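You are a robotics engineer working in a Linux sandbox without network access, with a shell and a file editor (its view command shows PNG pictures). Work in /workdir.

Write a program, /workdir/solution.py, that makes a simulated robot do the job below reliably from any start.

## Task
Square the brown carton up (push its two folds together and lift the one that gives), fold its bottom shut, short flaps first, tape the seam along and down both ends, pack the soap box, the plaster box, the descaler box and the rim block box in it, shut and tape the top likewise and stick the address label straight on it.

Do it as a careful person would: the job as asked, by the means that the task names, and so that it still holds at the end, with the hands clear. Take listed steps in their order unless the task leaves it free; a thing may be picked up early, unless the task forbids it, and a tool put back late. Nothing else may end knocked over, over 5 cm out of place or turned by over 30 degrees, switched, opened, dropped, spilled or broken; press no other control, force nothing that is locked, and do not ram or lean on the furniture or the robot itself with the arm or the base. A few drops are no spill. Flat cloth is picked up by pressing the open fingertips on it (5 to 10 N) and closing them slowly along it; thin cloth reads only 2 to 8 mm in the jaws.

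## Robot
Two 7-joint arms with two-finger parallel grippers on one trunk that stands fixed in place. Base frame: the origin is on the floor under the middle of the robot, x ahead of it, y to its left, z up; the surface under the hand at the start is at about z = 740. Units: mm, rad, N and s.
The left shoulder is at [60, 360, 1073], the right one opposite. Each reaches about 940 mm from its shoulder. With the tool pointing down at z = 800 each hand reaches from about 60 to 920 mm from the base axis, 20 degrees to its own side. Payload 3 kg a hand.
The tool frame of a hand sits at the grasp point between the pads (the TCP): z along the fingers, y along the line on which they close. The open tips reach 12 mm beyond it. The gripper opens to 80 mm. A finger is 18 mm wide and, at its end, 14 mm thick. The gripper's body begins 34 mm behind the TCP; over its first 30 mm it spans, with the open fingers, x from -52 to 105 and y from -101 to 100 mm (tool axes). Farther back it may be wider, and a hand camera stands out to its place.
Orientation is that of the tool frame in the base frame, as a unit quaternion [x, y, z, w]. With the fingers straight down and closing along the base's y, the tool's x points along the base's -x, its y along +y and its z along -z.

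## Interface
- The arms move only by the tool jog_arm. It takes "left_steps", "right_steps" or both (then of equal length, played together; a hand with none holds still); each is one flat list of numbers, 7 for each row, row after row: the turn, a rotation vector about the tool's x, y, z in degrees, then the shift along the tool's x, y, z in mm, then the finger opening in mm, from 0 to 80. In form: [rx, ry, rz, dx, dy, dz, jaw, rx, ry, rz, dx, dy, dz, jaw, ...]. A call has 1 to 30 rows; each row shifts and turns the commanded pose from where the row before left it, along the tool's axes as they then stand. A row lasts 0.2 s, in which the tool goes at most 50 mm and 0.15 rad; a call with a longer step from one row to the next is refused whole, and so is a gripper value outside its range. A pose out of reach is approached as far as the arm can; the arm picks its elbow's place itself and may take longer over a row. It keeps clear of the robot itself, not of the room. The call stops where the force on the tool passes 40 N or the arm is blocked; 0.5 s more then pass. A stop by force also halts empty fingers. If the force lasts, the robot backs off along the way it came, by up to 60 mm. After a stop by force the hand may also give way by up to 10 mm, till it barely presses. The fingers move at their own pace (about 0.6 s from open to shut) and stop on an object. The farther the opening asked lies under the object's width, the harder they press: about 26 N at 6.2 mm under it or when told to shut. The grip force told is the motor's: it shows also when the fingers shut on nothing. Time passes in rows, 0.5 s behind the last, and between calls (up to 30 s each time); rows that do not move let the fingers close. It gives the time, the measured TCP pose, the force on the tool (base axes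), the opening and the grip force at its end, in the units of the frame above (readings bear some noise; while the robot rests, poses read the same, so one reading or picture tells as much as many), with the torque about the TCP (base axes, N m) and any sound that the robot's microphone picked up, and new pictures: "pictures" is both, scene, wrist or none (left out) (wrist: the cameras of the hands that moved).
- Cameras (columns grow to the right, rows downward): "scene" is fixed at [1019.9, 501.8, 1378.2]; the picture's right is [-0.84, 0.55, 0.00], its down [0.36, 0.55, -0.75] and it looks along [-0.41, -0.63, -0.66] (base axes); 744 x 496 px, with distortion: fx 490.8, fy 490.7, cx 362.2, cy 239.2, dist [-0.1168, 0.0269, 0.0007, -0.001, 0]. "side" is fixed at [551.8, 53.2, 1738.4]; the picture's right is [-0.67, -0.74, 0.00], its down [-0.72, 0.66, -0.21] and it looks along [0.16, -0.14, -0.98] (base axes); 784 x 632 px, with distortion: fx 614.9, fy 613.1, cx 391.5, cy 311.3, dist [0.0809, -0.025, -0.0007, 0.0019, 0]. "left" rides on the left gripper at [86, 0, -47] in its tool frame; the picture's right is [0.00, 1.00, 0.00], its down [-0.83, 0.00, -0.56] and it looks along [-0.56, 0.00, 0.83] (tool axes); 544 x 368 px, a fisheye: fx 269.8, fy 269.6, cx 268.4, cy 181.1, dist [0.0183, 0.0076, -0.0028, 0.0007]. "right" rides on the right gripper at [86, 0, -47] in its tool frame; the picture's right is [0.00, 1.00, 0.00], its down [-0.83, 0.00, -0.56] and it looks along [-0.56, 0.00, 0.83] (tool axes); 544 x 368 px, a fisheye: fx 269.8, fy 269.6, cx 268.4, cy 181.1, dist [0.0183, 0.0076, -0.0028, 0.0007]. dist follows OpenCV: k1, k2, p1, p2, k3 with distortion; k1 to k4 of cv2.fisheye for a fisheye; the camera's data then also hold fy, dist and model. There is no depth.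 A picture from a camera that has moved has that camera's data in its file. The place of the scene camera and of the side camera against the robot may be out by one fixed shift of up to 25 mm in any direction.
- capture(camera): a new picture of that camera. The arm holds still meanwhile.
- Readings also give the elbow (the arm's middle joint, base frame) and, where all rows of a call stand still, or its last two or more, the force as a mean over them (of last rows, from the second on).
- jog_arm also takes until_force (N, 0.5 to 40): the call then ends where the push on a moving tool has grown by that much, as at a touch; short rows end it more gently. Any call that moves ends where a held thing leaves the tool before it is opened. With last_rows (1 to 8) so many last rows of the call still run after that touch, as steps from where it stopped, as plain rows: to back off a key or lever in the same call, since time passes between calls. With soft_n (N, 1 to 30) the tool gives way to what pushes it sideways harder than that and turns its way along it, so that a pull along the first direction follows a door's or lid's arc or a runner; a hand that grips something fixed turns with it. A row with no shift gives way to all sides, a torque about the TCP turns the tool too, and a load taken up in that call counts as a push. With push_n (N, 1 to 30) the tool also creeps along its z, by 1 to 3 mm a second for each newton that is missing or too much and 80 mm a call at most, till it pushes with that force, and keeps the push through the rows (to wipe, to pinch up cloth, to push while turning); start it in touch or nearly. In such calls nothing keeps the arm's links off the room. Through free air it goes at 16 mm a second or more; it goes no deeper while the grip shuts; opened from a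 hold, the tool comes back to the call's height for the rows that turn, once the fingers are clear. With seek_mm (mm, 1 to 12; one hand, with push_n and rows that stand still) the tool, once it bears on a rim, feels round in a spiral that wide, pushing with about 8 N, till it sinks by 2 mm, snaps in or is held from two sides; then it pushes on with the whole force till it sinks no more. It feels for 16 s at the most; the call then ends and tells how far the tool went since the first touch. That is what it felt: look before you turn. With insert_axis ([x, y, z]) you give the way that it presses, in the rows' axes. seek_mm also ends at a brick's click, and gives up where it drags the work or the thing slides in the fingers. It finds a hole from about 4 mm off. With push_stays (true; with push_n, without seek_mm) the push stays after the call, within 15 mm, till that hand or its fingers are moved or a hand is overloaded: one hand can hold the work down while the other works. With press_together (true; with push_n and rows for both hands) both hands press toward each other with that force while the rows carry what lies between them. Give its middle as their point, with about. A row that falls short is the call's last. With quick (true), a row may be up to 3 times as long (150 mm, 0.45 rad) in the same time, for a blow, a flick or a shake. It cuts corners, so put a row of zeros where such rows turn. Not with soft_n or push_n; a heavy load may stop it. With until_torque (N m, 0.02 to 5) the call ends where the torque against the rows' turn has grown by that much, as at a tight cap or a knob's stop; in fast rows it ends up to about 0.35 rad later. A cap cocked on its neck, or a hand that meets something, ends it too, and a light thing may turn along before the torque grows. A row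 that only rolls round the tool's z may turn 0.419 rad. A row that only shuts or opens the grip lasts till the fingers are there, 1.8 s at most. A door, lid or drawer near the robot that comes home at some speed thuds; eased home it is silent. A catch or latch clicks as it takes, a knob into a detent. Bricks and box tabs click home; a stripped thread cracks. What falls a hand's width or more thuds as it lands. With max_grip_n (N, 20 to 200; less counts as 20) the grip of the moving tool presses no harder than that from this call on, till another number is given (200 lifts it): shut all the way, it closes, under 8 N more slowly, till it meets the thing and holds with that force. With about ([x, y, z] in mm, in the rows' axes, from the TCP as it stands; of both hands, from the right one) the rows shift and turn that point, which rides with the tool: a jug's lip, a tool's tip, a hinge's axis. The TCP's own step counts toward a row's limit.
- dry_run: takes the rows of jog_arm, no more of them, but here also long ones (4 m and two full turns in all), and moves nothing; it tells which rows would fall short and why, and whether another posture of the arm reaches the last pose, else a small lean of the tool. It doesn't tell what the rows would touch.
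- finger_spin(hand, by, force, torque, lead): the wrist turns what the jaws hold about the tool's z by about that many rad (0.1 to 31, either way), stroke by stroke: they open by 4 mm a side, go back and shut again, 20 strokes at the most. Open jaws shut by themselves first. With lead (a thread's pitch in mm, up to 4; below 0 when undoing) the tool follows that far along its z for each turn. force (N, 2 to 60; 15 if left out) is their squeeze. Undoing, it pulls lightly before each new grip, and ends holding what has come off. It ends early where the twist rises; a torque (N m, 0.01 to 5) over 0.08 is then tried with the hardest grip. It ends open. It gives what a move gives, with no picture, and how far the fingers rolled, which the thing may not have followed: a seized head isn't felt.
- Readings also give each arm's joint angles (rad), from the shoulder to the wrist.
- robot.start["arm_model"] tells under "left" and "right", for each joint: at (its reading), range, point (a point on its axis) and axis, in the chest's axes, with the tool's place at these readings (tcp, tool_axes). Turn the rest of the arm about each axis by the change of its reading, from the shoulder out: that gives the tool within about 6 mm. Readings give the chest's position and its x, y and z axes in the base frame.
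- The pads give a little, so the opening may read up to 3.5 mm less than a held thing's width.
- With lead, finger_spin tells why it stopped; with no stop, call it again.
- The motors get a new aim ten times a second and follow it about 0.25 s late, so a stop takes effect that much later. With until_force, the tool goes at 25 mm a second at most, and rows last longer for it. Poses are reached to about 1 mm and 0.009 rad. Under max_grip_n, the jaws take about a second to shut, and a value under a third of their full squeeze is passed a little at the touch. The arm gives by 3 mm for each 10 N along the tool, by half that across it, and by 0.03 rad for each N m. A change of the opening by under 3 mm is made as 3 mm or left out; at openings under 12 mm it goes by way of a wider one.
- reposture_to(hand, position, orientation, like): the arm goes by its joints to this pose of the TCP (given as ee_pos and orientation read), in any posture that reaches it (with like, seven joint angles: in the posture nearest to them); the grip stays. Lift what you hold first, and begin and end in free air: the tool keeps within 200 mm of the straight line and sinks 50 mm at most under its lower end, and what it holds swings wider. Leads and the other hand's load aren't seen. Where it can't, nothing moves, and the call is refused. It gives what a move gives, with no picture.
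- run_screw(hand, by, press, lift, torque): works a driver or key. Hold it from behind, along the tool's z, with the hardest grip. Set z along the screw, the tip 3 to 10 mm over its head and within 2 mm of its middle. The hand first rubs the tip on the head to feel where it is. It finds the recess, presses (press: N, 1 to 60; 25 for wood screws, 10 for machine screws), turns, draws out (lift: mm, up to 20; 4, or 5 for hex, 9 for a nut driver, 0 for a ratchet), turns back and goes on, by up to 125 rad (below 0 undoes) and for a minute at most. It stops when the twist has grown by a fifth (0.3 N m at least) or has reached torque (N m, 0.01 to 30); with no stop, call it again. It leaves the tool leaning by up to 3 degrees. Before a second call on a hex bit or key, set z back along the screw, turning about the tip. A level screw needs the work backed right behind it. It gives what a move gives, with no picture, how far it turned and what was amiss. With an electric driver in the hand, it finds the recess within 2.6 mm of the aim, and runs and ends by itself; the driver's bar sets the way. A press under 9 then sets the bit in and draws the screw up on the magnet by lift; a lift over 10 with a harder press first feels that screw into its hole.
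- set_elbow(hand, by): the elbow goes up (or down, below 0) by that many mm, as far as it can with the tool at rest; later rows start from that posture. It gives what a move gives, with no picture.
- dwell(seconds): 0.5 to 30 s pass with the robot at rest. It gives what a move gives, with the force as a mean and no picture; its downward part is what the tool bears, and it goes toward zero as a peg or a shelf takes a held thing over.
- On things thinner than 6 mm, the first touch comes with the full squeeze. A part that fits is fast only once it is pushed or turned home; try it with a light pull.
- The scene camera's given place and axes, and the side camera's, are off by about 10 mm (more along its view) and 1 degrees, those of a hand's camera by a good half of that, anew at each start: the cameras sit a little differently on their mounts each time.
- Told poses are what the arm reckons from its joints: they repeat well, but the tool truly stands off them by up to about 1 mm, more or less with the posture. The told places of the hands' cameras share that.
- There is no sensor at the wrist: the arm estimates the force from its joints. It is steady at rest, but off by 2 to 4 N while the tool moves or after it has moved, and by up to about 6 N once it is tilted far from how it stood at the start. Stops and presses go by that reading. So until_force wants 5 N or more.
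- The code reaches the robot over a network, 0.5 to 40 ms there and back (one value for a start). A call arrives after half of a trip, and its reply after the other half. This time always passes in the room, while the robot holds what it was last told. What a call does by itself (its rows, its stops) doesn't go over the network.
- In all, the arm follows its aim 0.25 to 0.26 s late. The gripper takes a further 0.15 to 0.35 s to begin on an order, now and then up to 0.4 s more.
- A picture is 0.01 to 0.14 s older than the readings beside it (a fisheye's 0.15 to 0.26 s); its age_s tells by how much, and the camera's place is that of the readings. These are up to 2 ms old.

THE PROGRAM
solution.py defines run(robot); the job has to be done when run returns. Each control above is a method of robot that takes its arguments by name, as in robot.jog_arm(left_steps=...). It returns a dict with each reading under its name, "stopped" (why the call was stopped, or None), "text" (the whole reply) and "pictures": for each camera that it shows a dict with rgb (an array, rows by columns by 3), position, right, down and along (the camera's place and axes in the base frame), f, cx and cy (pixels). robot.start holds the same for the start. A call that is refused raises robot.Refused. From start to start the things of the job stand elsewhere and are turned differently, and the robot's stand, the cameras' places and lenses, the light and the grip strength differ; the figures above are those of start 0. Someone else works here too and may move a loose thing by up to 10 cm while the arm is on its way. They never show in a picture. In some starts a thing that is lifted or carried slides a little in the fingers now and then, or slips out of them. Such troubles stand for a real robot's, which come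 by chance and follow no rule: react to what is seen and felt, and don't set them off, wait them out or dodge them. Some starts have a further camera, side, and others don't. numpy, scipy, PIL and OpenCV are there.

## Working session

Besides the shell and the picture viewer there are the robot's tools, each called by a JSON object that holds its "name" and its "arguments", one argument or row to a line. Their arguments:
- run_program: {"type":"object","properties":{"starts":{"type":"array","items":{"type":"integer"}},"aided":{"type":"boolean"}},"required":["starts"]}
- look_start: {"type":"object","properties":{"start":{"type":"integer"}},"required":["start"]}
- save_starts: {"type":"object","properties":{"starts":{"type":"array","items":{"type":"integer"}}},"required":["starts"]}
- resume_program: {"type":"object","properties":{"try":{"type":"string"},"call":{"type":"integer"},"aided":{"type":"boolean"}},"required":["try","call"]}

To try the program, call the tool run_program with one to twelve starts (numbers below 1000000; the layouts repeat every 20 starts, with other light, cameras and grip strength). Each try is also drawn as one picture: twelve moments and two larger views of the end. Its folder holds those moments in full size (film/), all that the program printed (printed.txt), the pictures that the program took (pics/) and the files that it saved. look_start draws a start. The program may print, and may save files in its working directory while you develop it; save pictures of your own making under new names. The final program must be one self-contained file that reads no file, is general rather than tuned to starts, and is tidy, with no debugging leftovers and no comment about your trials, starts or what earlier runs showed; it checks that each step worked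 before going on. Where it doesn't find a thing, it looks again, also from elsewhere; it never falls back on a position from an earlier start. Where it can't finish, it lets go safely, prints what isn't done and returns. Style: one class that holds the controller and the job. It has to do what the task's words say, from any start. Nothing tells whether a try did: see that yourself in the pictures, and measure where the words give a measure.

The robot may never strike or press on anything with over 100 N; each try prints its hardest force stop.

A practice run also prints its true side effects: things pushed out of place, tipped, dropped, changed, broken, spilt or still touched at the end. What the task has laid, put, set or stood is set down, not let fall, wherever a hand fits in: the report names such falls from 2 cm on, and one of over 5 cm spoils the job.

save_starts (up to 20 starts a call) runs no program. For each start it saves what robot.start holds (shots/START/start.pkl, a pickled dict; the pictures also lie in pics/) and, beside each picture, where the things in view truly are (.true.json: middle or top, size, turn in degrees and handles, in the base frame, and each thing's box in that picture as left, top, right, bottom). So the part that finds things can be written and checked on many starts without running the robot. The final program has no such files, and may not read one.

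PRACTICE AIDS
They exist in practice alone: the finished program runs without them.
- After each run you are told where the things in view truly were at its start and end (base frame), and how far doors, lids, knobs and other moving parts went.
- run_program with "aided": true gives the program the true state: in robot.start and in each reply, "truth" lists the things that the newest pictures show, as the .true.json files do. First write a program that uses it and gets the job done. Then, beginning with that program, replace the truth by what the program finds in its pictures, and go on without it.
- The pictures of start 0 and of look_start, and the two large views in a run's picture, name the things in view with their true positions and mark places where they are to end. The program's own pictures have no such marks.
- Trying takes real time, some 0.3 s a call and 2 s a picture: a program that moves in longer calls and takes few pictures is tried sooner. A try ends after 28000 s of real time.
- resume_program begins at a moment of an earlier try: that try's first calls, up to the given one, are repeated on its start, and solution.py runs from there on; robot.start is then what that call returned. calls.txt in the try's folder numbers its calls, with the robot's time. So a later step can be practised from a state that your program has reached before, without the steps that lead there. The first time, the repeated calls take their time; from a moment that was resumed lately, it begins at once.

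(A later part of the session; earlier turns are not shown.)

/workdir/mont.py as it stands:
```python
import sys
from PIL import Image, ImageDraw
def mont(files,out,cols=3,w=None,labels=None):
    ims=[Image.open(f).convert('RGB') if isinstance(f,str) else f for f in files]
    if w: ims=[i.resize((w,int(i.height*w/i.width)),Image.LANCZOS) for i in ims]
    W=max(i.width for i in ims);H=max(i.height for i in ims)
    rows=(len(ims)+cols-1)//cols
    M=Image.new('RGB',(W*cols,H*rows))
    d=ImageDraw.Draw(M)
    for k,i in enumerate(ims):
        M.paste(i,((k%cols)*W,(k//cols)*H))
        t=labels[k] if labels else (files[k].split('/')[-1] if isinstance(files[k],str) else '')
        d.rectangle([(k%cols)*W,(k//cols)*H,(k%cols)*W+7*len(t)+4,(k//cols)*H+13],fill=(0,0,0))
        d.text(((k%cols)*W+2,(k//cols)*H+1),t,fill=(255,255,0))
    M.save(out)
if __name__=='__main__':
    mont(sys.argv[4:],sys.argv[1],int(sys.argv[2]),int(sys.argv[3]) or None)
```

{"name": "run_program", "arguments": {
  "starts": [0,1,2,3,4,5,6,7,8],
  "aided": true
}}

```text
start 0: the program ran to its end; ended at 20 s after 13 calls; force stops 0; side effects: none; picture: runs/060_start0/film.png
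truly, at the start (base frame, mm): brown carton middle [680.0, -180.0, 742.0], turned -81.0 degrees; soap box middle [728.0, 57.0, 755.0], turned -89.0 degrees; brown carton inside top [636.0, -187.0, 828.0], turned -81.0 degrees; plaster box middle [777.0, 214.0, 753.0], turned -114.0 degrees; descaler box middle [619.0, 26.0, 757.0], turned -101.0 degrees; rim block box middle [644.0, 204.0, 756.0], turned -86.0 degrees; address label middle [892.0, 103.0, 815.0], turned -102.0 degrees; brown carton back bottom flap middle [614.0, -363.0, 752.0], turned to 0.0 degrees (shut 90.0, open 0.0); brown carton front bottom flap middle [588.0, -195.0, 742.0], turned to 0.0 degrees (shut 90.0, open 0.0); brown carton left bottom flap middle [586.0, -160.0, 749.0], turned to 0.0 degrees (shut 90.0, open 0.0); brown carton back wall middle [707.0, -348.0, 752.0], turned to 178.0 degrees (shut 90.0, open 0.0); brown carton left wall middle [675.0, -146.0, 749.0], turned to 2.0 degrees (shut 90.0, open 0.0); brown carton back top flap middle [800.0, -333.0, 752.0], turned to 0.0 degrees (shut 90.0, open 0.0); brown carton front top flap middle [773.0, -166.0, 742.0], turned to 0.0 degrees (shut 90.0, open 0.0); brown carton left top flap middle [763.0, -131.0, 749.0], turned to 0.0 degrees (shut 90.0, open 0.0)
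truly, at the end (base frame, mm): brown carton middle [680.0, -180.0, 742.0], turned -81.0 degrees; soap box middle [728.0, 57.0, 755.0], turned -89.0 degrees; brown carton inside top [636.0, -187.0, 828.0], turned -81.0 degrees; plaster box middle [777.0, 214.0, 753.0], turned -114.0 degrees; descaler box middle [619.0, 26.0, 757.0], turned -101.0 degrees; rim block box middle [644.0, 204.0, 756.0], turned -86.0 degrees; address label middle [892.0, 103.0, 815.0], turned -102.0 degrees; brown carton back bottom flap middle [614.0, -363.0, 752.0], turned to 0.0 degrees (shut 90.0, open 0.0); brown carton back wall middle [707.0, -348.0, 752.0], turned to 178.0 degrees (shut 90.0, open 0.0); brown carton back top flap middle [800.0, -333.0, 752.0], turned to 0.0 degrees (shut 90.0, open 0.0); red tape gun middle [784.0, -586.0, 769.0], turned 10.0 degrees; brown carton front bottom flap middle [588.0, -195.0, 742.0], turned to 0.0 degrees (shut 90.0, open 0.0); brown carton left wall middle [675.0, -146.0, 749.0], turned to 2.0 degrees (shut 90.0, open 0.0); brown carton left bottom flap middle [586.0, -160.0, 749.0], turned to 0.0 degrees (shut 90.0, open 0.0); brown carton left top flap middle [763.0, -131.0, 749.0], turned to 0.0 degrees (shut 90.0, open 0.0); brown carton front top flap middle [773.0, -166.0, 742.0], turned to 0.0 degrees (shut 90.0, open 0.0)
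truly, parts that move: brown carton back bottom flap turns from 90 (shut) to 0 (open) degrees: 0 at the start, 0 to 0 on the way, 0 at the end; brown carton front bottom flap turns from 90 (shut) to 0 (open) degrees: 0 at the start, 0 to 0 on the way, 0 at the end; brown carton left bottom flap turns from 90 (shut) to 0 (open) degrees: 0 at the start, 0 to 0 on the way, 0 at the end; brown carton back wall turns from 90 (shut) to 0 (open) degrees: 178 at the start, 178 to 178 on the way, 178 at the end; brown carton left wall turns from 90 (shut) to 0 (open) degrees: 2 at the start, 2 to 2 on the way, 2 at the end; brown carton back top flap turns from 90 (shut) to 0 (open) degrees: 0 at the start, 0 to 0 on the way, 0 at the end; brown carton front top flap turns from 90 (shut) to 0 (open) degrees: 0 at the start, 0 to 0 on the way, 0 at the end; brown carton left top flap turns from 90 (shut) to 0 (open) degrees: 0 at the start, 0 to 0 on the way, 0 at the end

start 1: the program ran to its end; ended at 20 s after 13 calls; force stops 0; side effects: none; picture: runs/060_start1/film.png
truly, at the start (base frame, mm): brown carton middle [718.0, -209.0, 742.0], turned -72.0 degrees; soap box middle [816.0, 4.0, 755.0], turned -110.0 degrees; brown carton inside top [675.0, -223.0, 828.0], turned -72.0 degrees; plaster box middle [777.0, 166.0, 753.0], turned -106.0 degrees; descaler box middle [682.0, 33.0, 757.0], turned -87.0 degrees; rim block box middle [655.0, 186.0, 756.0], turned -81.0 degrees; address label middle [916.0, 106.0, 815.0], turned -103.0 degrees; brown carton left bottom flap middle [621.0, -203.0, 749.0], turned to 0.0 degrees (shut 90.0, open 0.0); brown carton front bottom flap middle [628.0, -238.0, 742.0], turned to 0.0 degrees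 (shut 90.0, open 0.0); brown carton left wall middle [707.0, -176.0, 749.0], turned to 2.0 degrees (shut 90.0, open 0.0); brown carton back bottom flap middle [679.0, -400.0, 752.0], turned to 0.0 degrees (shut 90.0, open 0.0); brown carton back wall middle [769.0, -371.0, 752.0], turned to 178.0 degrees (shut 90.0, open 0.0); brown carton left top flap middle [793.0, -149.0, 749.0], turned to 0.0 degrees (shut 90.0, open 0.0); brown carton front top flap middle [807.0, -181.0, 742.0], turned to 0.0 degrees (shut 90.0, open 0.0); label feeder middle [942.0, 100.0, 777.0], turned -103.0 degrees
truly, at the end (base frame, mm): brown carton middle [718.0, -209.0, 742.0], turned -72.0 degrees; soap box middle [816.0, 4.0, 755.0], turned -110.0 degrees; brown carton inside top [675.0, -223.0, 828.0], turned -72.0 degrees; plaster box middle [777.0, 166.0, 753.0], turned -106.0 degrees; descaler box middle [682.0, 33.0, 757.0], turned -87.0 degrees; rim block box middle [655.0, 186.0, 756.0], turned -81.0 degrees; address label middle [916.0, 106.0, 815.0], turned -103.0 degrees; brown carton back bottom flap middle [679.0, -400.0, 752.0], turned to 0.0 degrees (shut 90.0, open 0.0); brown carton back wall middle [769.0, -371.0, 752.0], turned to 178.0 degrees (shut 90.0, open 0.0); brown carton front bottom flap middle [628.0, -238.0, 742.0], turned to 0.0 degrees (shut 90.0, open 0.0); brown carton left bottom flap middle [621.0, -203.0, 749.0], turned to 0.0 degrees (shut 90.0, open 0.0); red tape gun middle [784.0, -586.0, 769.0], turned 10.0 degrees; brown carton back top flap middle [858.0, -343.0, 752.0], turned to 0.0 degrees (shut 90.0, open 0.0); brown carton left wall middle [707.0, -176.0, 749.0], turned to 2.0 degrees (shut 90.0, open 0.0); brown carton front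 top flap middle [807.0, -181.0, 742.0], turned to 0.0 degrees (shut 90.0, open 0.0); brown carton left top flap middle [793.0, -149.0, 749.0], turned to 0.0 degrees (shut 90.0, open 0.0)
truly, parts that move: brown carton left bottom flap turns from 90 (shut) to 0 (open) degrees: 0 at the start, 0 to 0 on the way, 0 at the end; brown carton front bottom flap turns from 90 (shut) to 0 (open) degrees: 0 at the start, 0 to 0 on the way, 0 at the end; brown carton left wall turns from 90 (shut) to 0 (open) degrees: 2 at the start, 2 to 2 on the way, 2 at the end; brown carton back bottom flap turns from 90 (shut) to 0 (open) degrees: 0 at the start, 0 to 0 on the way, 0 at the end; brown carton back wall turns from 90 (shut) to 0 (open) degrees: 178 at the start, 178 to 178 on the way, 178 at the end; brown carton left top flap turns from 90 (shut) to 0 (open) degrees: 0 at the start, 0 to 0 on the way, 0 at the end; brown carton front top flap turns from 90 (shut) to 0 (open) degrees: 0 at the start, 0 to 0 on the way, 0 at the end; brown carton back top flap turns from 90 (shut) to 0 (open) degrees: 0 at the start, 0 to 0 on the way, 0 at the end

start 2: the program ran to its end; ended at 20 s after 13 calls; force stops 0; side effects: none; picture: runs/060_start2/film.png
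truly, at the start (base frame, mm): brown carton middle [685.0, -168.0, 742.0], turned -74.0 degrees; soap box middle [763.0, 38.0, 755.0], turned -92.0 degrees; brown carton inside top [642.0, -181.0, 828.0], turned -74.0 degrees; plaster box middle [769.0, 169.0, 753.0], turned -94.0 degrees; descaler box middle [665.0, 27.0, 757.0], turned -92.0 degrees; rim block box middle [687.0, 199.0, 756.0], turned -78.0 degrees; address label middle [855.0, 139.0, 815.0], turned -94.0 degrees; brown carton front bottom flap middle [594.0, -194.0, 742.0], turned to 0.0 degrees (shut 90.0, open 0.0); brown carton left bottom flap middle [588.0, -160.0, 749.0], turned to 0.0 degrees (shut 90.0, open 0.0); brown carton back bottom flap middle [642.0, -358.0, 752.0], turned to 0.0 degrees (shut 90.0, open 0.0); brown carton left wall middle [675.0, -135.0, 749.0], turned to 2.0 degrees (shut 90.0, open 0.0); brown carton back wall middle [732.0, -332.0, 752.0], turned to 178.0 degrees (shut 90.0, open 0.0); brown carton left top flap middle [761.0, -110.0, 749.0], turned to 0.0 degrees (shut 90.0, open 0.0); brown carton front top flap middle [775.0, -142.0, 742.0], turned to 0.0 degrees (shut 90.0, open 0.0); brown carton back top flap middle [822.0, -306.0, 752.0], turned to 0.0 degrees (shut 90.0, open 0.0)
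truly, at the end (base frame, mm): brown carton middle [685.0, -168.0, 742.0], turned -74.0 degrees; soap box middle [763.0, 38.0, 755.0], turned -92.0 degrees; brown carton inside top [642.0, -181.0, 828.0], turned -74.0 degrees; plaster box middle [769.0, 169.0, 753.0], turned -94.0 degrees; descaler box middle [665.0, 27.0, 757.0], turned -92.0 degrees; rim block box middle [687.0, 199.0, 756.0], turned -78.0 degrees; address label middle [855.0, 139.0, 815.0], turned -94.0 degrees; brown carton back bottom flap middle [642.0, -358.0, 752.0], turned to 0.0 degrees (shut 90.0, open 0.0); brown carton back wall middle [732.0, -332.0, 752.0], turned to 178.0 degrees (shut 90.0, open 0.0); red tape gun middle [784.0, -586.0, 769.0], turned 10.0 degrees; brown carton back top flap middle [822.0, -306.0, 752.0], turned to 0.0 degrees (shut 90.0, open 0.0); brown carton front bottom flap middle [594.0, -194.0, 742.0], turned to 0.0 degrees (shut 90.0, open 0.0); brown carton left wall middle [675.0, -135.0, 749.0], turned to 2.0 degrees (shut 90.0, open 0.0); brown carton left bottom flap middle [588.0, -160.0, 749.0], turned to 0.0 degrees (shut 90.0, open 0.0); brown carton left top flap middle [761.0, -110.0, 749.0], turned to 0.0 degrees (shut 90.0, open 0.0); label feeder middle [881.0, 137.0, 777.0], turned -94.0 degrees
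truly, parts that move: brown carton front bottom flap turns from 90 (shut) to 0 (open) degrees: 0 at the start, 0 to 0 on the way, 0 at the end; brown carton left bottom flap turns from 90 (shut) to 0 (open) degrees: 0 at the start, 0 to 0 on the way, 0 at the end; brown carton back bottom flap turns from 90 (shut) to 0 (open) degrees: 0 at the start, 0 to 0 on the way, 0 at the end; brown carton left wall turns from 90 (shut) to 0 (open) degrees: 2 at the start, 2 to 2 on the way, 2 at the end; brown carton back wall turns from 90 (shut) to 0 (open) degrees: 178 at the start, 178 to 178 on the way, 178 at the end; brown carton left top flap turns from 90 (shut) to 0 (open) degrees: 0 at the start, 0 to 0 on the way, 0 at the end; brown carton front top flap turns from 90 (shut) to 0 (open) degrees: 0 at the start, 0 to 0 on the way, 0 at the end; brown carton back top flap turns from 90 (shut) to 0 (open) degrees: 0 at the start, 0 to 0 on the way, 0 at the end

start 3: the program ran to its end; ended at 22 s after 13 calls; force stops 0; side effects: none; picture: runs/060_start3/film.png
truly, at the start (base frame, mm): brown carton middle [738.0, -201.0, 742.0], turned -91.0 degrees; soap box middle [785.0, 3.0, 755.0], turned -68.0 degrees; brown carton inside top [693.0, -201.0, 828.0], turned -91.0 degrees; plaster box middle [767.0, 138.0, 753.0], turned -103.0 degrees; descaler box middle [666.0, 27.0, 757.0], turned -90.0 degrees; rim block box middle [640.0, 200.0, 756.0], turned -115.0 degrees; address label middle [895.0, 99.0, 815.0], turned -88.0 degrees; brown carton front bottom flap middle [644.0, -200.0, 742.0], turned to 0.0 degrees (shut 90.0, open 0.0); brown carton left bottom flap middle [648.0, -165.0, 749.0], turned to 0.0 degrees (shut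 90.0, open 0.0); brown carton back bottom flap middle [641.0, -370.0, 752.0], turned to 0.0 degrees (shut 90.0, open 0.0); brown carton right bottom flap middle [644.0, -405.0, 745.0], turned to -0.0 degrees (shut 90.0, open 0.0); label feeder middle [921.0, 100.0, 777.0], turned -88.0 degrees; brown carton left wall middle [738.0, -166.0, 749.0], turned to 2.0 degrees (shut 90.0, open 0.0); brown carton back wall middle [734.0, -371.0, 752.0], turned to 178.0 degrees (shut 90.0, open 0.0); brown carton right wall middle [734.0, -407.0, 745.0], turned to 2.0 degrees (shut 90.0, open 0.0)
truly, at the end (base frame, mm): brown carton middle [738.0, -201.0, 742.0], turned -91.0 degrees; soap box middle [785.0, 3.0, 755.0], turned -68.0 degrees; brown carton inside top [693.0, -201.0, 828.0], turned -91.0 degrees; plaster box middle [767.0, 138.0, 753.0], turned -103.0 degrees; descaler box middle [666.0, 27.0, 757.0], turned -90.0 degrees; rim block box middle [640.0, 200.0, 756.0], turned -115.0 degrees; address label middle [895.0, 99.0, 815.0], turned -88.0 degrees; brown carton back bottom flap middle [641.0, -370.0, 752.0], turned to 0.0 degrees (shut 90.0, open 0.0); brown carton right bottom flap middle [644.0, -405.0, 745.0], turned to -0.0 degrees (shut 90.0, open 0.0); brown carton back wall middle [734.0, -371.0, 752.0], turned to 178.0 degrees (shut 90.0, open 0.0); brown carton right wall middle [734.0, -407.0, 745.0], turned to 2.0 degrees (shut 90.0, open 0.0); brown carton right top flap middle [824.0, -408.0, 745.0], turned to -0.0 degrees (shut 90.0, open 0.0); brown carton back top flap middle [828.0, -373.0, 752.0], turned to 0.0 degrees (shut 90.0, open 0.0); brown carton front bottom flap middle [644.0, -200.0, 742.0], turned to 0.0 degrees (shut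 90.0, open 0.0); red tape gun middle [784.0, -586.0, 769.0], turned 10.0 degrees; brown carton left bottom flap middle [648.0, -165.0, 749.0], turned to 0.0 degrees (shut 90.0, open 0.0)
truly, parts that move: brown carton front bottom flap turns from 90 (shut) to 0 (open) degrees: 0 at the start, 0 to 0 on the way, 0 at the end; brown carton left bottom flap turns from 90 (shut) to 0 (open) degrees: 0 at the start, 0 to 0 on the way, 0 at the end; brown carton back bottom flap turns from 90 (shut) to 0 (open) degrees: 0 at the start, 0 to 0 on the way, 0 at the end; brown carton right bottom flap turns from 90 (shut) to 0 (open) degrees: -0 at the start, -0 to -0 on the way, -0 at the end; brown carton left wall turns from 90 (shut) to 0 (open) degrees: 2 at the start, 2 to 2 on the way, 2 at the end; brown carton back wall turns from 90 (shut) to 0 (open) degrees: 178 at the start, 178 to 178 on the way, 178 at the end; brown carton right wall turns from 90 (shut) to 0 (open) degrees: 2 at the start, 2 to 2 on the way, 2 at the end; brown carton back top flap turns from 90 (shut) to 0 (open) degrees: 0 at the start, 0 to 0 on the way, 0 at the end

start 4: the program ran to its end; ended at 20 s after 13 calls; force stops 0; side effects: none; picture: runs/060_start4/film.png
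truly, at the start (base frame, mm): brown carton middle [705.0, -167.0, 742.0], turned -78.0 degrees; soap box middle [725.0, 38.0, 755.0], turned -60.0 degrees; brown carton inside top [661.0, -176.0, 828.0], turned -78.0 degrees; plaster box middle [792.0, 183.0, 753.0], turned -109.0 degrees; descaler box middle [621.0, 26.0, 757.0], turned -116.0 degrees; rim block box middle [675.0, 163.0, 756.0], turned -75.0 degrees; address label middle [895.0, 44.0, 815.0], turned -108.0 degrees; brown carton front bottom flap middle [613.0, -186.0, 742.0], turned to 0.0 degrees (shut 90.0, open 0.0); brown carton left bottom flap middle [609.0, -151.0, 749.0], turned to 0.0 degrees (shut 90.0, open 0.0); brown carton back bottom flap middle [649.0, -353.0, 752.0], turned to 0.0 degrees (shut 90.0, open 0.0); brown carton right bottom flap middle [660.0, -386.0, 745.0], turned to -0.0 degrees (shut 90.0, open 0.0); brown carton left wall middle [697.0, -132.0, 749.0], turned to 2.0 degrees (shut 90.0, open 0.0); brown carton back wall middle [741.0, -333.0, 752.0], turned to 178.0 degrees (shut 90.0, open 0.0); brown carton right wall middle [748.0, -367.0, 745.0], turned to 2.0 degrees (shut 90.0, open 0.0); label feeder middle [920.0, 36.0, 777.0], turned -108.0 degrees; brown carton left top flap middle [785.0, -113.0, 749.0], turned to 0.0 degrees (shut 90.0, open 0.0)
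truly, at the end (base frame, mm): brown carton middle [705.0, -167.0, 742.0], turned -78.0 degrees; soap box middle [725.0, 38.0, 755.0], turned -60.0 degrees; brown carton inside top [661.0, -176.0, 828.0], turned -78.0 degrees; plaster box middle [792.0, 183.0, 753.0], turned -109.0 degrees; descaler box middle [621.0, 26.0, 757.0], turned -116.0 degrees; rim block box middle [675.0, 163.0, 756.0], turned -75.0 degrees; address label middle [895.0, 44.0, 815.0], turned -108.0 degrees; brown carton back bottom flap middle [649.0, -353.0, 752.0], turned to 0.0 degrees (shut 90.0, open 0.0); brown carton right bottom flap middle [660.0, -386.0, 745.0], turned to -0.0 degrees (shut 90.0, open 0.0); brown carton right wall middle [748.0, -367.0, 745.0], turned to 2.0 degrees (shut 90.0, open 0.0); brown carton back wall middle [741.0, -333.0, 752.0], turned to 178.0 degrees (shut 90.0, open 0.0); red tape gun middle [784.0, -586.0, 769.0], turned 10.0 degrees; brown carton right top flap middle [836.0, -348.0, 745.0], turned to -0.0 degrees (shut 90.0, open 0.0); brown carton back top flap middle [832.0, -313.0, 752.0], turned to 0.0 degrees (shut 90.0, open 0.0); brown carton front bottom flap middle [613.0, -186.0, 742.0], turned to 0.0 degrees (shut 90.0, open 0.0); brown carton left bottom flap middle [609.0, -151.0, 749.0], turned to 0.0 degrees (shut 90.0, open 0.0)
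truly, parts that move: brown carton front bottom flap turns from 90 (shut) to 0 (open) degrees: 0 at the start, 0 to 0 on the way, 0 at the end; brown carton left bottom flap turns from 90 (shut) to 0 (open) degrees: 0 at the start, 0 to 0 on the way, 0 at the end; brown carton back bottom flap turns from 90 (shut) to 0 (open) degrees: 0 at the start, 0 to 0 on the way, 0 at the end; brown carton right bottom flap turns from 90 (shut) to 0 (open) degrees: -0 at the start, -0 to -0 on the way, -0 at the end; brown carton left wall turns from 90 (shut) to 0 (open) degrees: 2 at the start, 2 to 2 on the way, 2 at the end; brown carton back wall turns from 90 (shut) to 0 (open) degrees: 178 at the start, 178 to 178 on the way, 178 at the end; brown carton right wall turns from 90 (shut) to 0 (open) degrees: 2 at the start, 2 to 2 on the way, 2 at the end; brown carton left top flap turns from 90 (shut) to 0 (open) degrees: 0 at the start, 0 to 0 on the way, 0 at the end

start 5: the program ran to its end; ended at 18 s after 13 calls; force stops 0; side effects: none; picture: runs/060_start5/film.png
truly, at the start (base frame, mm): soap box middle [765.0, 46.0, 755.0], turned -81.0 degrees; brown carton inside top [708.0, -152.0, 828.0], turned -107.0 degrees; plaster box middle [757.0, 210.0, 753.0], turned -95.0 degrees; descaler box middle [644.0, 52.0, 757.0], turned -124.0 degrees; rim block box middle [666.0, 182.0, 756.0], turned -79.0 degrees; address label middle [883.0, 73.0, 815.0], turned -61.0 degrees; brown carton back bottom flap middle [612.0, -300.0, 752.0], turned to 0.0 degrees (shut 90.0, open 0.0); brown carton right bottom flap middle [605.0, -334.0, 745.0], turned to -0.0 degrees (shut 90.0, open 0.0); brown carton back wall middle [702.0, -327.0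, 752.0], turned to 178.0 degrees (shut 90.0, open 0.0); brown carton front bottom flap middle [661.0, -137.0, 742.0], turned to 0.0 degrees (shut 90.0, open 0.0); brown carton right wall middle [691.0, -361.0, 745.0], turned to 2.0 degrees (shut 90.0, open 0.0); brown carton left bottom flap middle [675.0, -105.0, 749.0], turned to 0.0 degrees (shut 90.0, open 0.0); brown carton left wall middle [761.0, -131.0, 749.0], turned to 2.0 degrees (shut 90.0, open 0.0); brown carton back top flap middle [791.0, -354.0, 752.0], turned to 0.0 degrees (shut 90.0, open 0.0); brown carton right top flap middle [777.0, -387.0, 745.0], turned to -0.0 degrees (shut 90.0, open 0.0); brown carton front top flap middle [841.0, -192.0, 742.0], turned to 0.0 degrees (shut 90.0, open 0.0)
truly, at the end (base frame, mm): brown carton middle [751.0, -165.0, 742.0], turned -107.0 degrees; soap box middle [765.0, 46.0, 755.0], turned -81.0 degrees; brown carton inside top [708.0, -152.0, 828.0], turned -107.0 degrees; plaster box middle [757.0, 210.0, 753.0], turned -95.0 degrees; descaler box middle [644.0, 52.0, 757.0], turned -124.0 degrees; rim block box middle [666.0, 182.0, 756.0], turned -79.0 degrees; address label middle [883.0, 73.0, 815.0], turned -61.0 degrees; brown carton right bottom flap middle [605.0, -334.0, 745.0], turned to -0.0 degrees (shut 90.0, open 0.0); brown carton right wall middle [691.0, -361.0, 745.0], turned to 2.0 degrees (shut 90.0, open 0.0); brown carton back bottom flap middle [612.0, -300.0, 752.0], turned to 0.0 degrees (shut 90.0, open 0.0); brown carton back wall middle [702.0, -327.0, 752.0], turned to 178.0 degrees (shut 90.0, open 0.0); brown carton right top flap middle [777.0, -387.0, 745.0], turned to -0.0 degrees (shut 90.0, open 0.0); brown carton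 back top flap middle [791.0, -354.0, 752.0], turned to 0.0 degrees (shut 90.0, open 0.0); brown carton left bottom flap middle [675.0, -105.0, 749.0], turned to 0.0 degrees (shut 90.0, open 0.0); red tape gun middle [784.0, -586.0, 769.0], turned 10.0 degrees; brown carton front bottom flap middle [661.0, -137.0, 742.0], turned to 0.0 degrees (shut 90.0, open 0.0)
truly, parts that move: brown carton back bottom flap turns from 90 (shut) to 0 (open) degrees: 0 at the start, 0 to 0 on the way, 0 at the end; brown carton right bottom flap turns from 90 (shut) to 0 (open) degrees: -0 at the start, -0 to -0 on the way, -0 at the end; brown carton back wall turns from 90 (shut) to 0 (open) degrees: 178 at the start, 178 to 178 on the way, 178 at the end; brown carton front bottom flap turns from 90 (shut) to 0 (open) degrees: 0 at the start, 0 to 0 on the way, 0 at the end; brown carton right wall turns from 90 (shut) to 0 (open) degrees: 2 at the start, 2 to 2 on the way, 2 at the end; brown carton left bottom flap turns from 90 (shut) to 0 (open) degrees: 0 at the start, 0 to 0 on the way, 0 at the end; brown carton left wall turns from 90 (shut) to 0 (open) degrees: 2 at the start, 2 to 2 on the way, 2 at the end; brown carton back top flap turns from 90 (shut) to 0 (open) degrees: 0 at the start, 0 to 0 on the way, 0 at the end

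start 6: the program ran to its end; ended at 19 s after 13 calls; force stops 0; side effects: none; picture: runs/060_start6/film.png
truly, at the start (base frame, mm): brown carton middle [759.0, -212.0, 742.0], turned -95.0 degrees; soap box middle [704.0, 48.0, 755.0], turned -94.0 degrees; brown carton inside top [715.0, -208.0, 828.0], turned -95.0 degrees; plaster box middle [789.0, 116.0, 753.0], turned -88.0 degrees; descaler box middle [613.0, 24.0, 757.0], turned -91.0 degrees; rim block box middle [670.0, 204.0, 756.0], turned -65.0 degrees; address label middle [897.0, 140.0, 815.0], turned -66.0 degrees; brown carton back bottom flap middle [650.0, -372.0, 752.0], turned to 0.0 degrees (shut 90.0, open 0.0); brown carton right bottom flap middle [650.0, -408.0, 745.0], turned to -0.0 degrees (shut 90.0, open 0.0); brown carton front bottom flap middle [666.0, -203.0, 742.0], turned to 0.0 degrees (shut 90.0, open 0.0); brown carton left bottom flap middle [673.0, -169.0, 749.0], turned to 0.0 degrees (shut 90.0, open 0.0); brown carton back wall middle [743.0, -381.0, 752.0], turned to 178.0 degrees (shut 90.0, open 0.0); brown carton right wall middle [740.0, -416.0, 745.0], turned to 2.0 degrees (shut 90.0, open 0.0); brown carton left wall middle [762.0, -177.0, 749.0], turned to 2.0 degrees (shut 90.0, open 0.0); label feeder middle [921.0, 150.0, 777.0], turned -66.0 degrees; brown carton back top flap middle [836.0, -390.0, 752.0], turned to 0.0 degrees (shut 90.0, open 0.0)
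truly, at the end (base frame, mm): brown carton middle [759.0, -212.0, 742.0], turned -95.0 degrees; soap box middle [704.0, 48.0, 755.0], turned -94.0 degrees; brown carton inside top [715.0, -208.0, 828.0], turned -95.0 degrees; plaster box middle [789.0, 116.0, 753.0], turned -88.0 degrees; descaler box middle [613.0, 24.0, 757.0], turned -91.0 degrees; rim block box middle [670.0, 204.0, 756.0], turned -65.0 degrees; address label middle [897.0, 140.0, 815.0], turned -66.0 degrees; brown carton back bottom flap middle [650.0, -372.0, 752.0], turned to 0.0 degrees (shut 90.0, open 0.0); brown carton right bottom flap middle [650.0, -408.0, 745.0], turned to -0.0 degrees (shut 90.0, open 0.0); brown carton back wall middle [743.0, -381.0, 752.0], turned to 178.0 degrees (shut 90.0, open 0.0); brown carton right wall middle [740.0, -416.0, 745.0], turned to 2.0 degrees (shut 90.0, open 0.0); brown carton back top flap middle [836.0, -390.0, 752.0], turned to 0.0 degrees (shut 90.0, open 0.0); brown carton front bottom flap middle [666.0, -203.0, 742.0], turned to 0.0 degrees (shut 90.0, open 0.0); red tape gun middle [784.0, -586.0, 769.0], turned 10.0 degrees; brown carton left bottom flap middle [673.0, -169.0, 749.0], turned to 0.0 degrees (shut 90.0, open 0.0); brown carton left wall middle [762.0, -177.0, 749.0], turned to 2.0 degrees (shut 90.0, open 0.0)
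truly, parts that move: brown carton back bottom flap turns from 90 (shut) to 0 (open) degrees: 0 at the start, 0 to 0 on the way, 0 at the end; brown carton right bottom flap turns from 90 (shut) to 0 (open) degrees: -0 at the start, -0 to -0 on the way, -0 at the end; brown carton front bottom flap turns from 90 (shut) to 0 (open) degrees: 0 at the start, 0 to 0 on the way, 0 at the end; brown carton left bottom flap turns from 90 (shut) to 0 (open) degrees: 0 at the start, 0 to 0 on the way, 0 at the end; brown carton back wall turns from 90 (shut) to 0 (open) degrees: 178 at the start, 178 to 178 on the way, 178 at the end; brown carton right wall turns from 90 (shut) to 0 (open) degrees: 2 at the start, 2 to 2 on the way, 2 at the end; brown carton left wall turns from 90 (shut) to 0 (open) degrees: 2 at the start, 2 to 2 on the way, 2 at the end; brown carton back top flap turns from 90 (shut) to 0 (open) degrees: 0 at the start, 0 to 0 on the way, 0 at the end

start 7: the program ran to its end; ended at 20 s after 13 calls; force stops 0; side effects: none; picture: runs/060_start7/film.png
truly, at the start (base frame, mm): brown carton middle [737.0, -208.0, 742.0], turned -106.0 degrees; soap box middle [791.0, 51.0, 755.0], turned -98.0 degrees; brown carton inside top [694.0, -196.0, 828.0], turned -106.0 degrees; plaster box middle [790.0, 188.0, 753.0], turned -75.0 degrees; descaler box middle [669.0, 31.0, 757.0], turned -85.0 degrees; rim block box middle [675.0, 164.0, 756.0], turned -102.0 degrees; address label middle [912.0, 109.0, 815.0], turned -54.0 degrees; brown carton back bottom flap middle [599.0, -345.0, 752.0], turned to 0.0 degrees (shut 90.0, open 0.0); brown carton right bottom flap middle [593.0, -380.0, 745.0], turned to -0.0 degrees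 (shut 90.0, open 0.0); brown carton back wall middle [690.0, -372.0, 752.0], turned to 178.0 degrees (shut 90.0, open 0.0); brown carton right wall middle [680.0, -405.0, 745.0], turned to 2.0 degrees (shut 90.0, open 0.0); brown carton front bottom flap middle [647.0, -182.0, 742.0], turned to 0.0 degrees (shut 90.0, open 0.0); brown carton left bottom flap middle [661.0, -150.0, 749.0], turned to 0.0 degrees (shut 90.0, open 0.0); brown carton back top flap middle [780.0, -398.0, 752.0], turned to 0.0 degrees (shut 90.0, open 0.0); brown carton right top flap middle [766.0, -430.0, 745.0], turned to -0.0 degrees (shut 90.0, open 0.0); brown carton left wall middle [747.0, -175.0, 749.0], turned to 2.0 degrees (shut 90.0, open 0.0)
truly, at the end (base frame, mm): brown carton middle [737.0, -208.0, 742.0], turned -106.0 degrees; soap box middle [791.0, 51.0, 755.0], turned -98.0 degrees; brown carton inside top [694.0, -196.0, 828.0], turned -106.0 degrees; plaster box middle [790.0, 188.0, 753.0], turned -75.0 degrees; descaler box middle [669.0, 31.0, 757.0], turned -85.0 degrees; rim block box middle [675.0, 164.0, 756.0], turned -102.0 degrees; address label middle [912.0, 109.0, 815.0], turned -54.0 degrees; brown carton right bottom flap middle [593.0, -380.0, 745.0], turned to -0.0 degrees (shut 90.0, open 0.0); brown carton back bottom flap middle [599.0, -345.0, 752.0], turned to 0.0 degrees (shut 90.0, open 0.0); brown carton right wall middle [680.0, -405.0, 745.0], turned to 2.0 degrees (shut 90.0, open 0.0); brown carton back wall middle [690.0, -372.0, 752.0], turned to 178.0 degrees (shut 90.0, open 0.0); brown carton right top flap middle [766.0, -430.0, 745.0], turned to -0.0 degrees (shut 90.0, open 0.0); brown carton back top flap middle [780.0,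 -398.0, 752.0], turned to 0.0 degrees (shut 90.0, open 0.0); red tape gun middle [784.0, -586.0, 769.0], turned 10.0 degrees; brown carton front bottom flap middle [647.0, -182.0, 742.0], turned to 0.0 degrees (shut 90.0, open 0.0); brown carton left bottom flap middle [661.0, -150.0, 749.0], turned to 0.0 degrees (shut 90.0, open 0.0)
truly, parts that move: brown carton back bottom flap turns from 90 (shut) to 0 (open) degrees: 0 at the start, 0 to 0 on the way, 0 at the end; brown carton right bottom flap turns from 90 (shut) to 0 (open) degrees: -0 at the start, -0 to -0 on the way, -0 at the end; brown carton back wall turns from 90 (shut) to 0 (open) degrees: 178 at the start, 178 to 178 on the way, 178 at the end; brown carton right wall turns from 90 (shut) to 0 (open) degrees: 2 at the start, 2 to 2 on the way, 2 at the end; brown carton front bottom flap turns from 90 (shut) to 0 (open) degrees: 0 at the start, 0 to 0 on the way, 0 at the end; brown carton left bottom flap turns from 90 (shut) to 0 (open) degrees: 0 at the start, 0 to 0 on the way, 0 at the end; brown carton back top flap turns from 90 (shut) to 0 (open) degrees: 0 at the start, 0 to 0 on the way, 0 at the end; brown carton right top flap turns from 90 (shut) to 0 (open) degrees: -0 at the start, -0 to -0 on the way, -0 at the end

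start 8: the program ran to its end; ended at 19 s after 13 calls; force stops 0; side effects: none; picture: runs/060_start8/film.png
truly, at the start (base frame, mm): brown carton middle [760.0, -165.0, 742.0], turned -90.0 degrees; soap box middle [770.0, 40.0, 755.0], turned -87.0 degrees; brown carton inside top [715.0, -165.0, 828.0], turned -90.0 degrees; plaster box middle [770.0, 165.0, 753.0], turned -94.0 degrees; descaler box middle [675.0, 40.0, 757.0], turned -92.0 degrees; rim block box middle [675.0, 165.0, 756.0], turned -85.0 degrees; address label middle [895.0, 70.0, 815.0], turned -90.0 degrees; brown carton back bottom flap middle [666.0, -335.0, 752.0], turned to 0.0 degrees (shut 90.0, open 0.0); brown carton right bottom flap middle [670.0, -370.0, 745.0], turned to -0.0 degrees (shut 90.0, open 0.0); brown carton back wall middle [760.0, -335.0, 752.0], turned to 178.0 degrees (shut 90.0, open 0.0); brown carton front bottom flap middle [666.0, -165.0, 742.0], turned to 0.0 degrees (shut 90.0, open 0.0); brown carton right wall middle [760.0, -370.0, 745.0], turned to 2.0 degrees (shut 90.0, open 0.0); brown carton left bottom flap middle [670.0, -130.0, 749.0], turned to 0.0 degrees (shut 90.0, open 0.0); brown carton left wall middle [760.0, -130.0, 749.0], turned to 2.0 degrees (shut 90.0, open 0.0); label feeder middle [921.0, 70.0, 777.0], turned -90.0 degrees; brown carton back top flap middle [854.0, -335.0, 752.0], turned to 0.0 degrees (shut 90.0, open 0.0)
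truly, at the end (base frame, mm): brown carton middle [760.0, -165.0, 742.0], turned -90.0 degrees; soap box middle [770.0, 40.0, 755.0], turned -87.0 degrees; brown carton inside top [715.0, -165.0, 828.0], turned -90.0 degrees; plaster box middle [770.0, 165.0, 753.0], turned -94.0 degrees; descaler box middle [675.0, 40.0, 757.0], turned -92.0 degrees; rim block box middle [675.0, 165.0, 756.0], turned -85.0 degrees; address label middle [895.0, 70.0, 815.0], turned -90.0 degrees; brown carton back bottom flap middle [666.0, -335.0, 752.0], turned to 0.0 degrees (shut 90.0, open 0.0); brown carton back wall middle [760.0, -335.0, 752.0], turned to 178.0 degrees (shut 90.0, open 0.0); red tape gun middle [784.0, -586.0, 769.0], turned 10.0 degrees; brown carton left bottom flap middle [670.0, -130.0, 749.0], turned to 0.0 degrees (shut 90.0, open 0.0); brown carton back top flap middle [854.0, -335.0, 752.0], turned to 0.0 degrees (shut 90.0, open 0.0); brown carton front bottom flap middle [666.0, -165.0, 742.0], turned to 0.0 degrees (shut 90.0, open 0.0); brown carton left wall middle [760.0, -130.0, 749.0], turned to 2.0 degrees (shut 90.0, open 0.0); label feeder middle [921.0, 70.0, 777.0], turned -90.0 degrees; brown carton left top flap middle [850.0, -130.0, 749.0], turned to 0.0 degrees (shut 90.0, open 0.0)
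truly, parts that move: brown carton back bottom flap turns from 90 (shut) to 0 (open) degrees: 0 at the start, 0 to 0 on the way, 0 at the end; brown carton right bottom flap turns from 90 (shut) to 0 (open) degrees: -0 at the start, -0 to -0 on the way, -0 at the end; brown carton back wall turns from 90 (shut) to 0 (open) degrees: 178 at the start, 178 to 178 on the way, 178 at the end; brown carton front bottom flap turns from 90 (shut) to 0 (open) degrees: 0 at the start, 0 to 0 on the way, 0 at the end; brown carton right wall turns from 90 (shut) to 0 (open) degrees: 2 at the start, 2 to 2 on the way, 2 at the end; brown carton left bottom flap turns from 90 (shut) to 0 (open) degrees: 0 at the start, 0 to 0 on the way, 0 at the end; brown carton left wall turns from 90 (shut) to 0 (open) degrees: 2 at the start, 2 to 2 on the way, 2 at the end; brown carton back top flap turns from 90 (shut) to 0 (open) degrees: 0 at the start, 0 to 0 on the way, 0 at the end
```

```bash
cd /workdir
grep -c . runs/060_start*/log.txt | head -3; grep -h '!' runs/060_start*/log.txt | head; python3 mont.py v/a.png 4 400 $(ls runs/060_start1/pics/*left.png | tail -6)  $(ls runs/060_start1/pics/*right.png | tail -6); python3 mont.py v/b.png 3 544 $(for s in 0 2 3 4 5 6 7 8; do ls runs/060_start$s/pics/*left.png | tail -6 | head -1; done); cat runs/060_start1/pics/002_left.json
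```

```text
runs/060_start0/log.txt:12
runs/060_start1/log.txt:12
runs/060_start2/log.txt:12
{"position": [473.6, 119.5, 1047.9], "right": [0.0018, 1.0, -0.0005], "down": [0.8267, -0.0012, 0.5626], "along": [0.5626, -0.0013, -0.8267], "f": 269.8, "cx": 268.4, "cy": 181.1, "fy": 269.6, "dist": [0.0183, 0.0076, -0.0028, 0.0007], "model": "fisheye", "age_s": 0.177}
```

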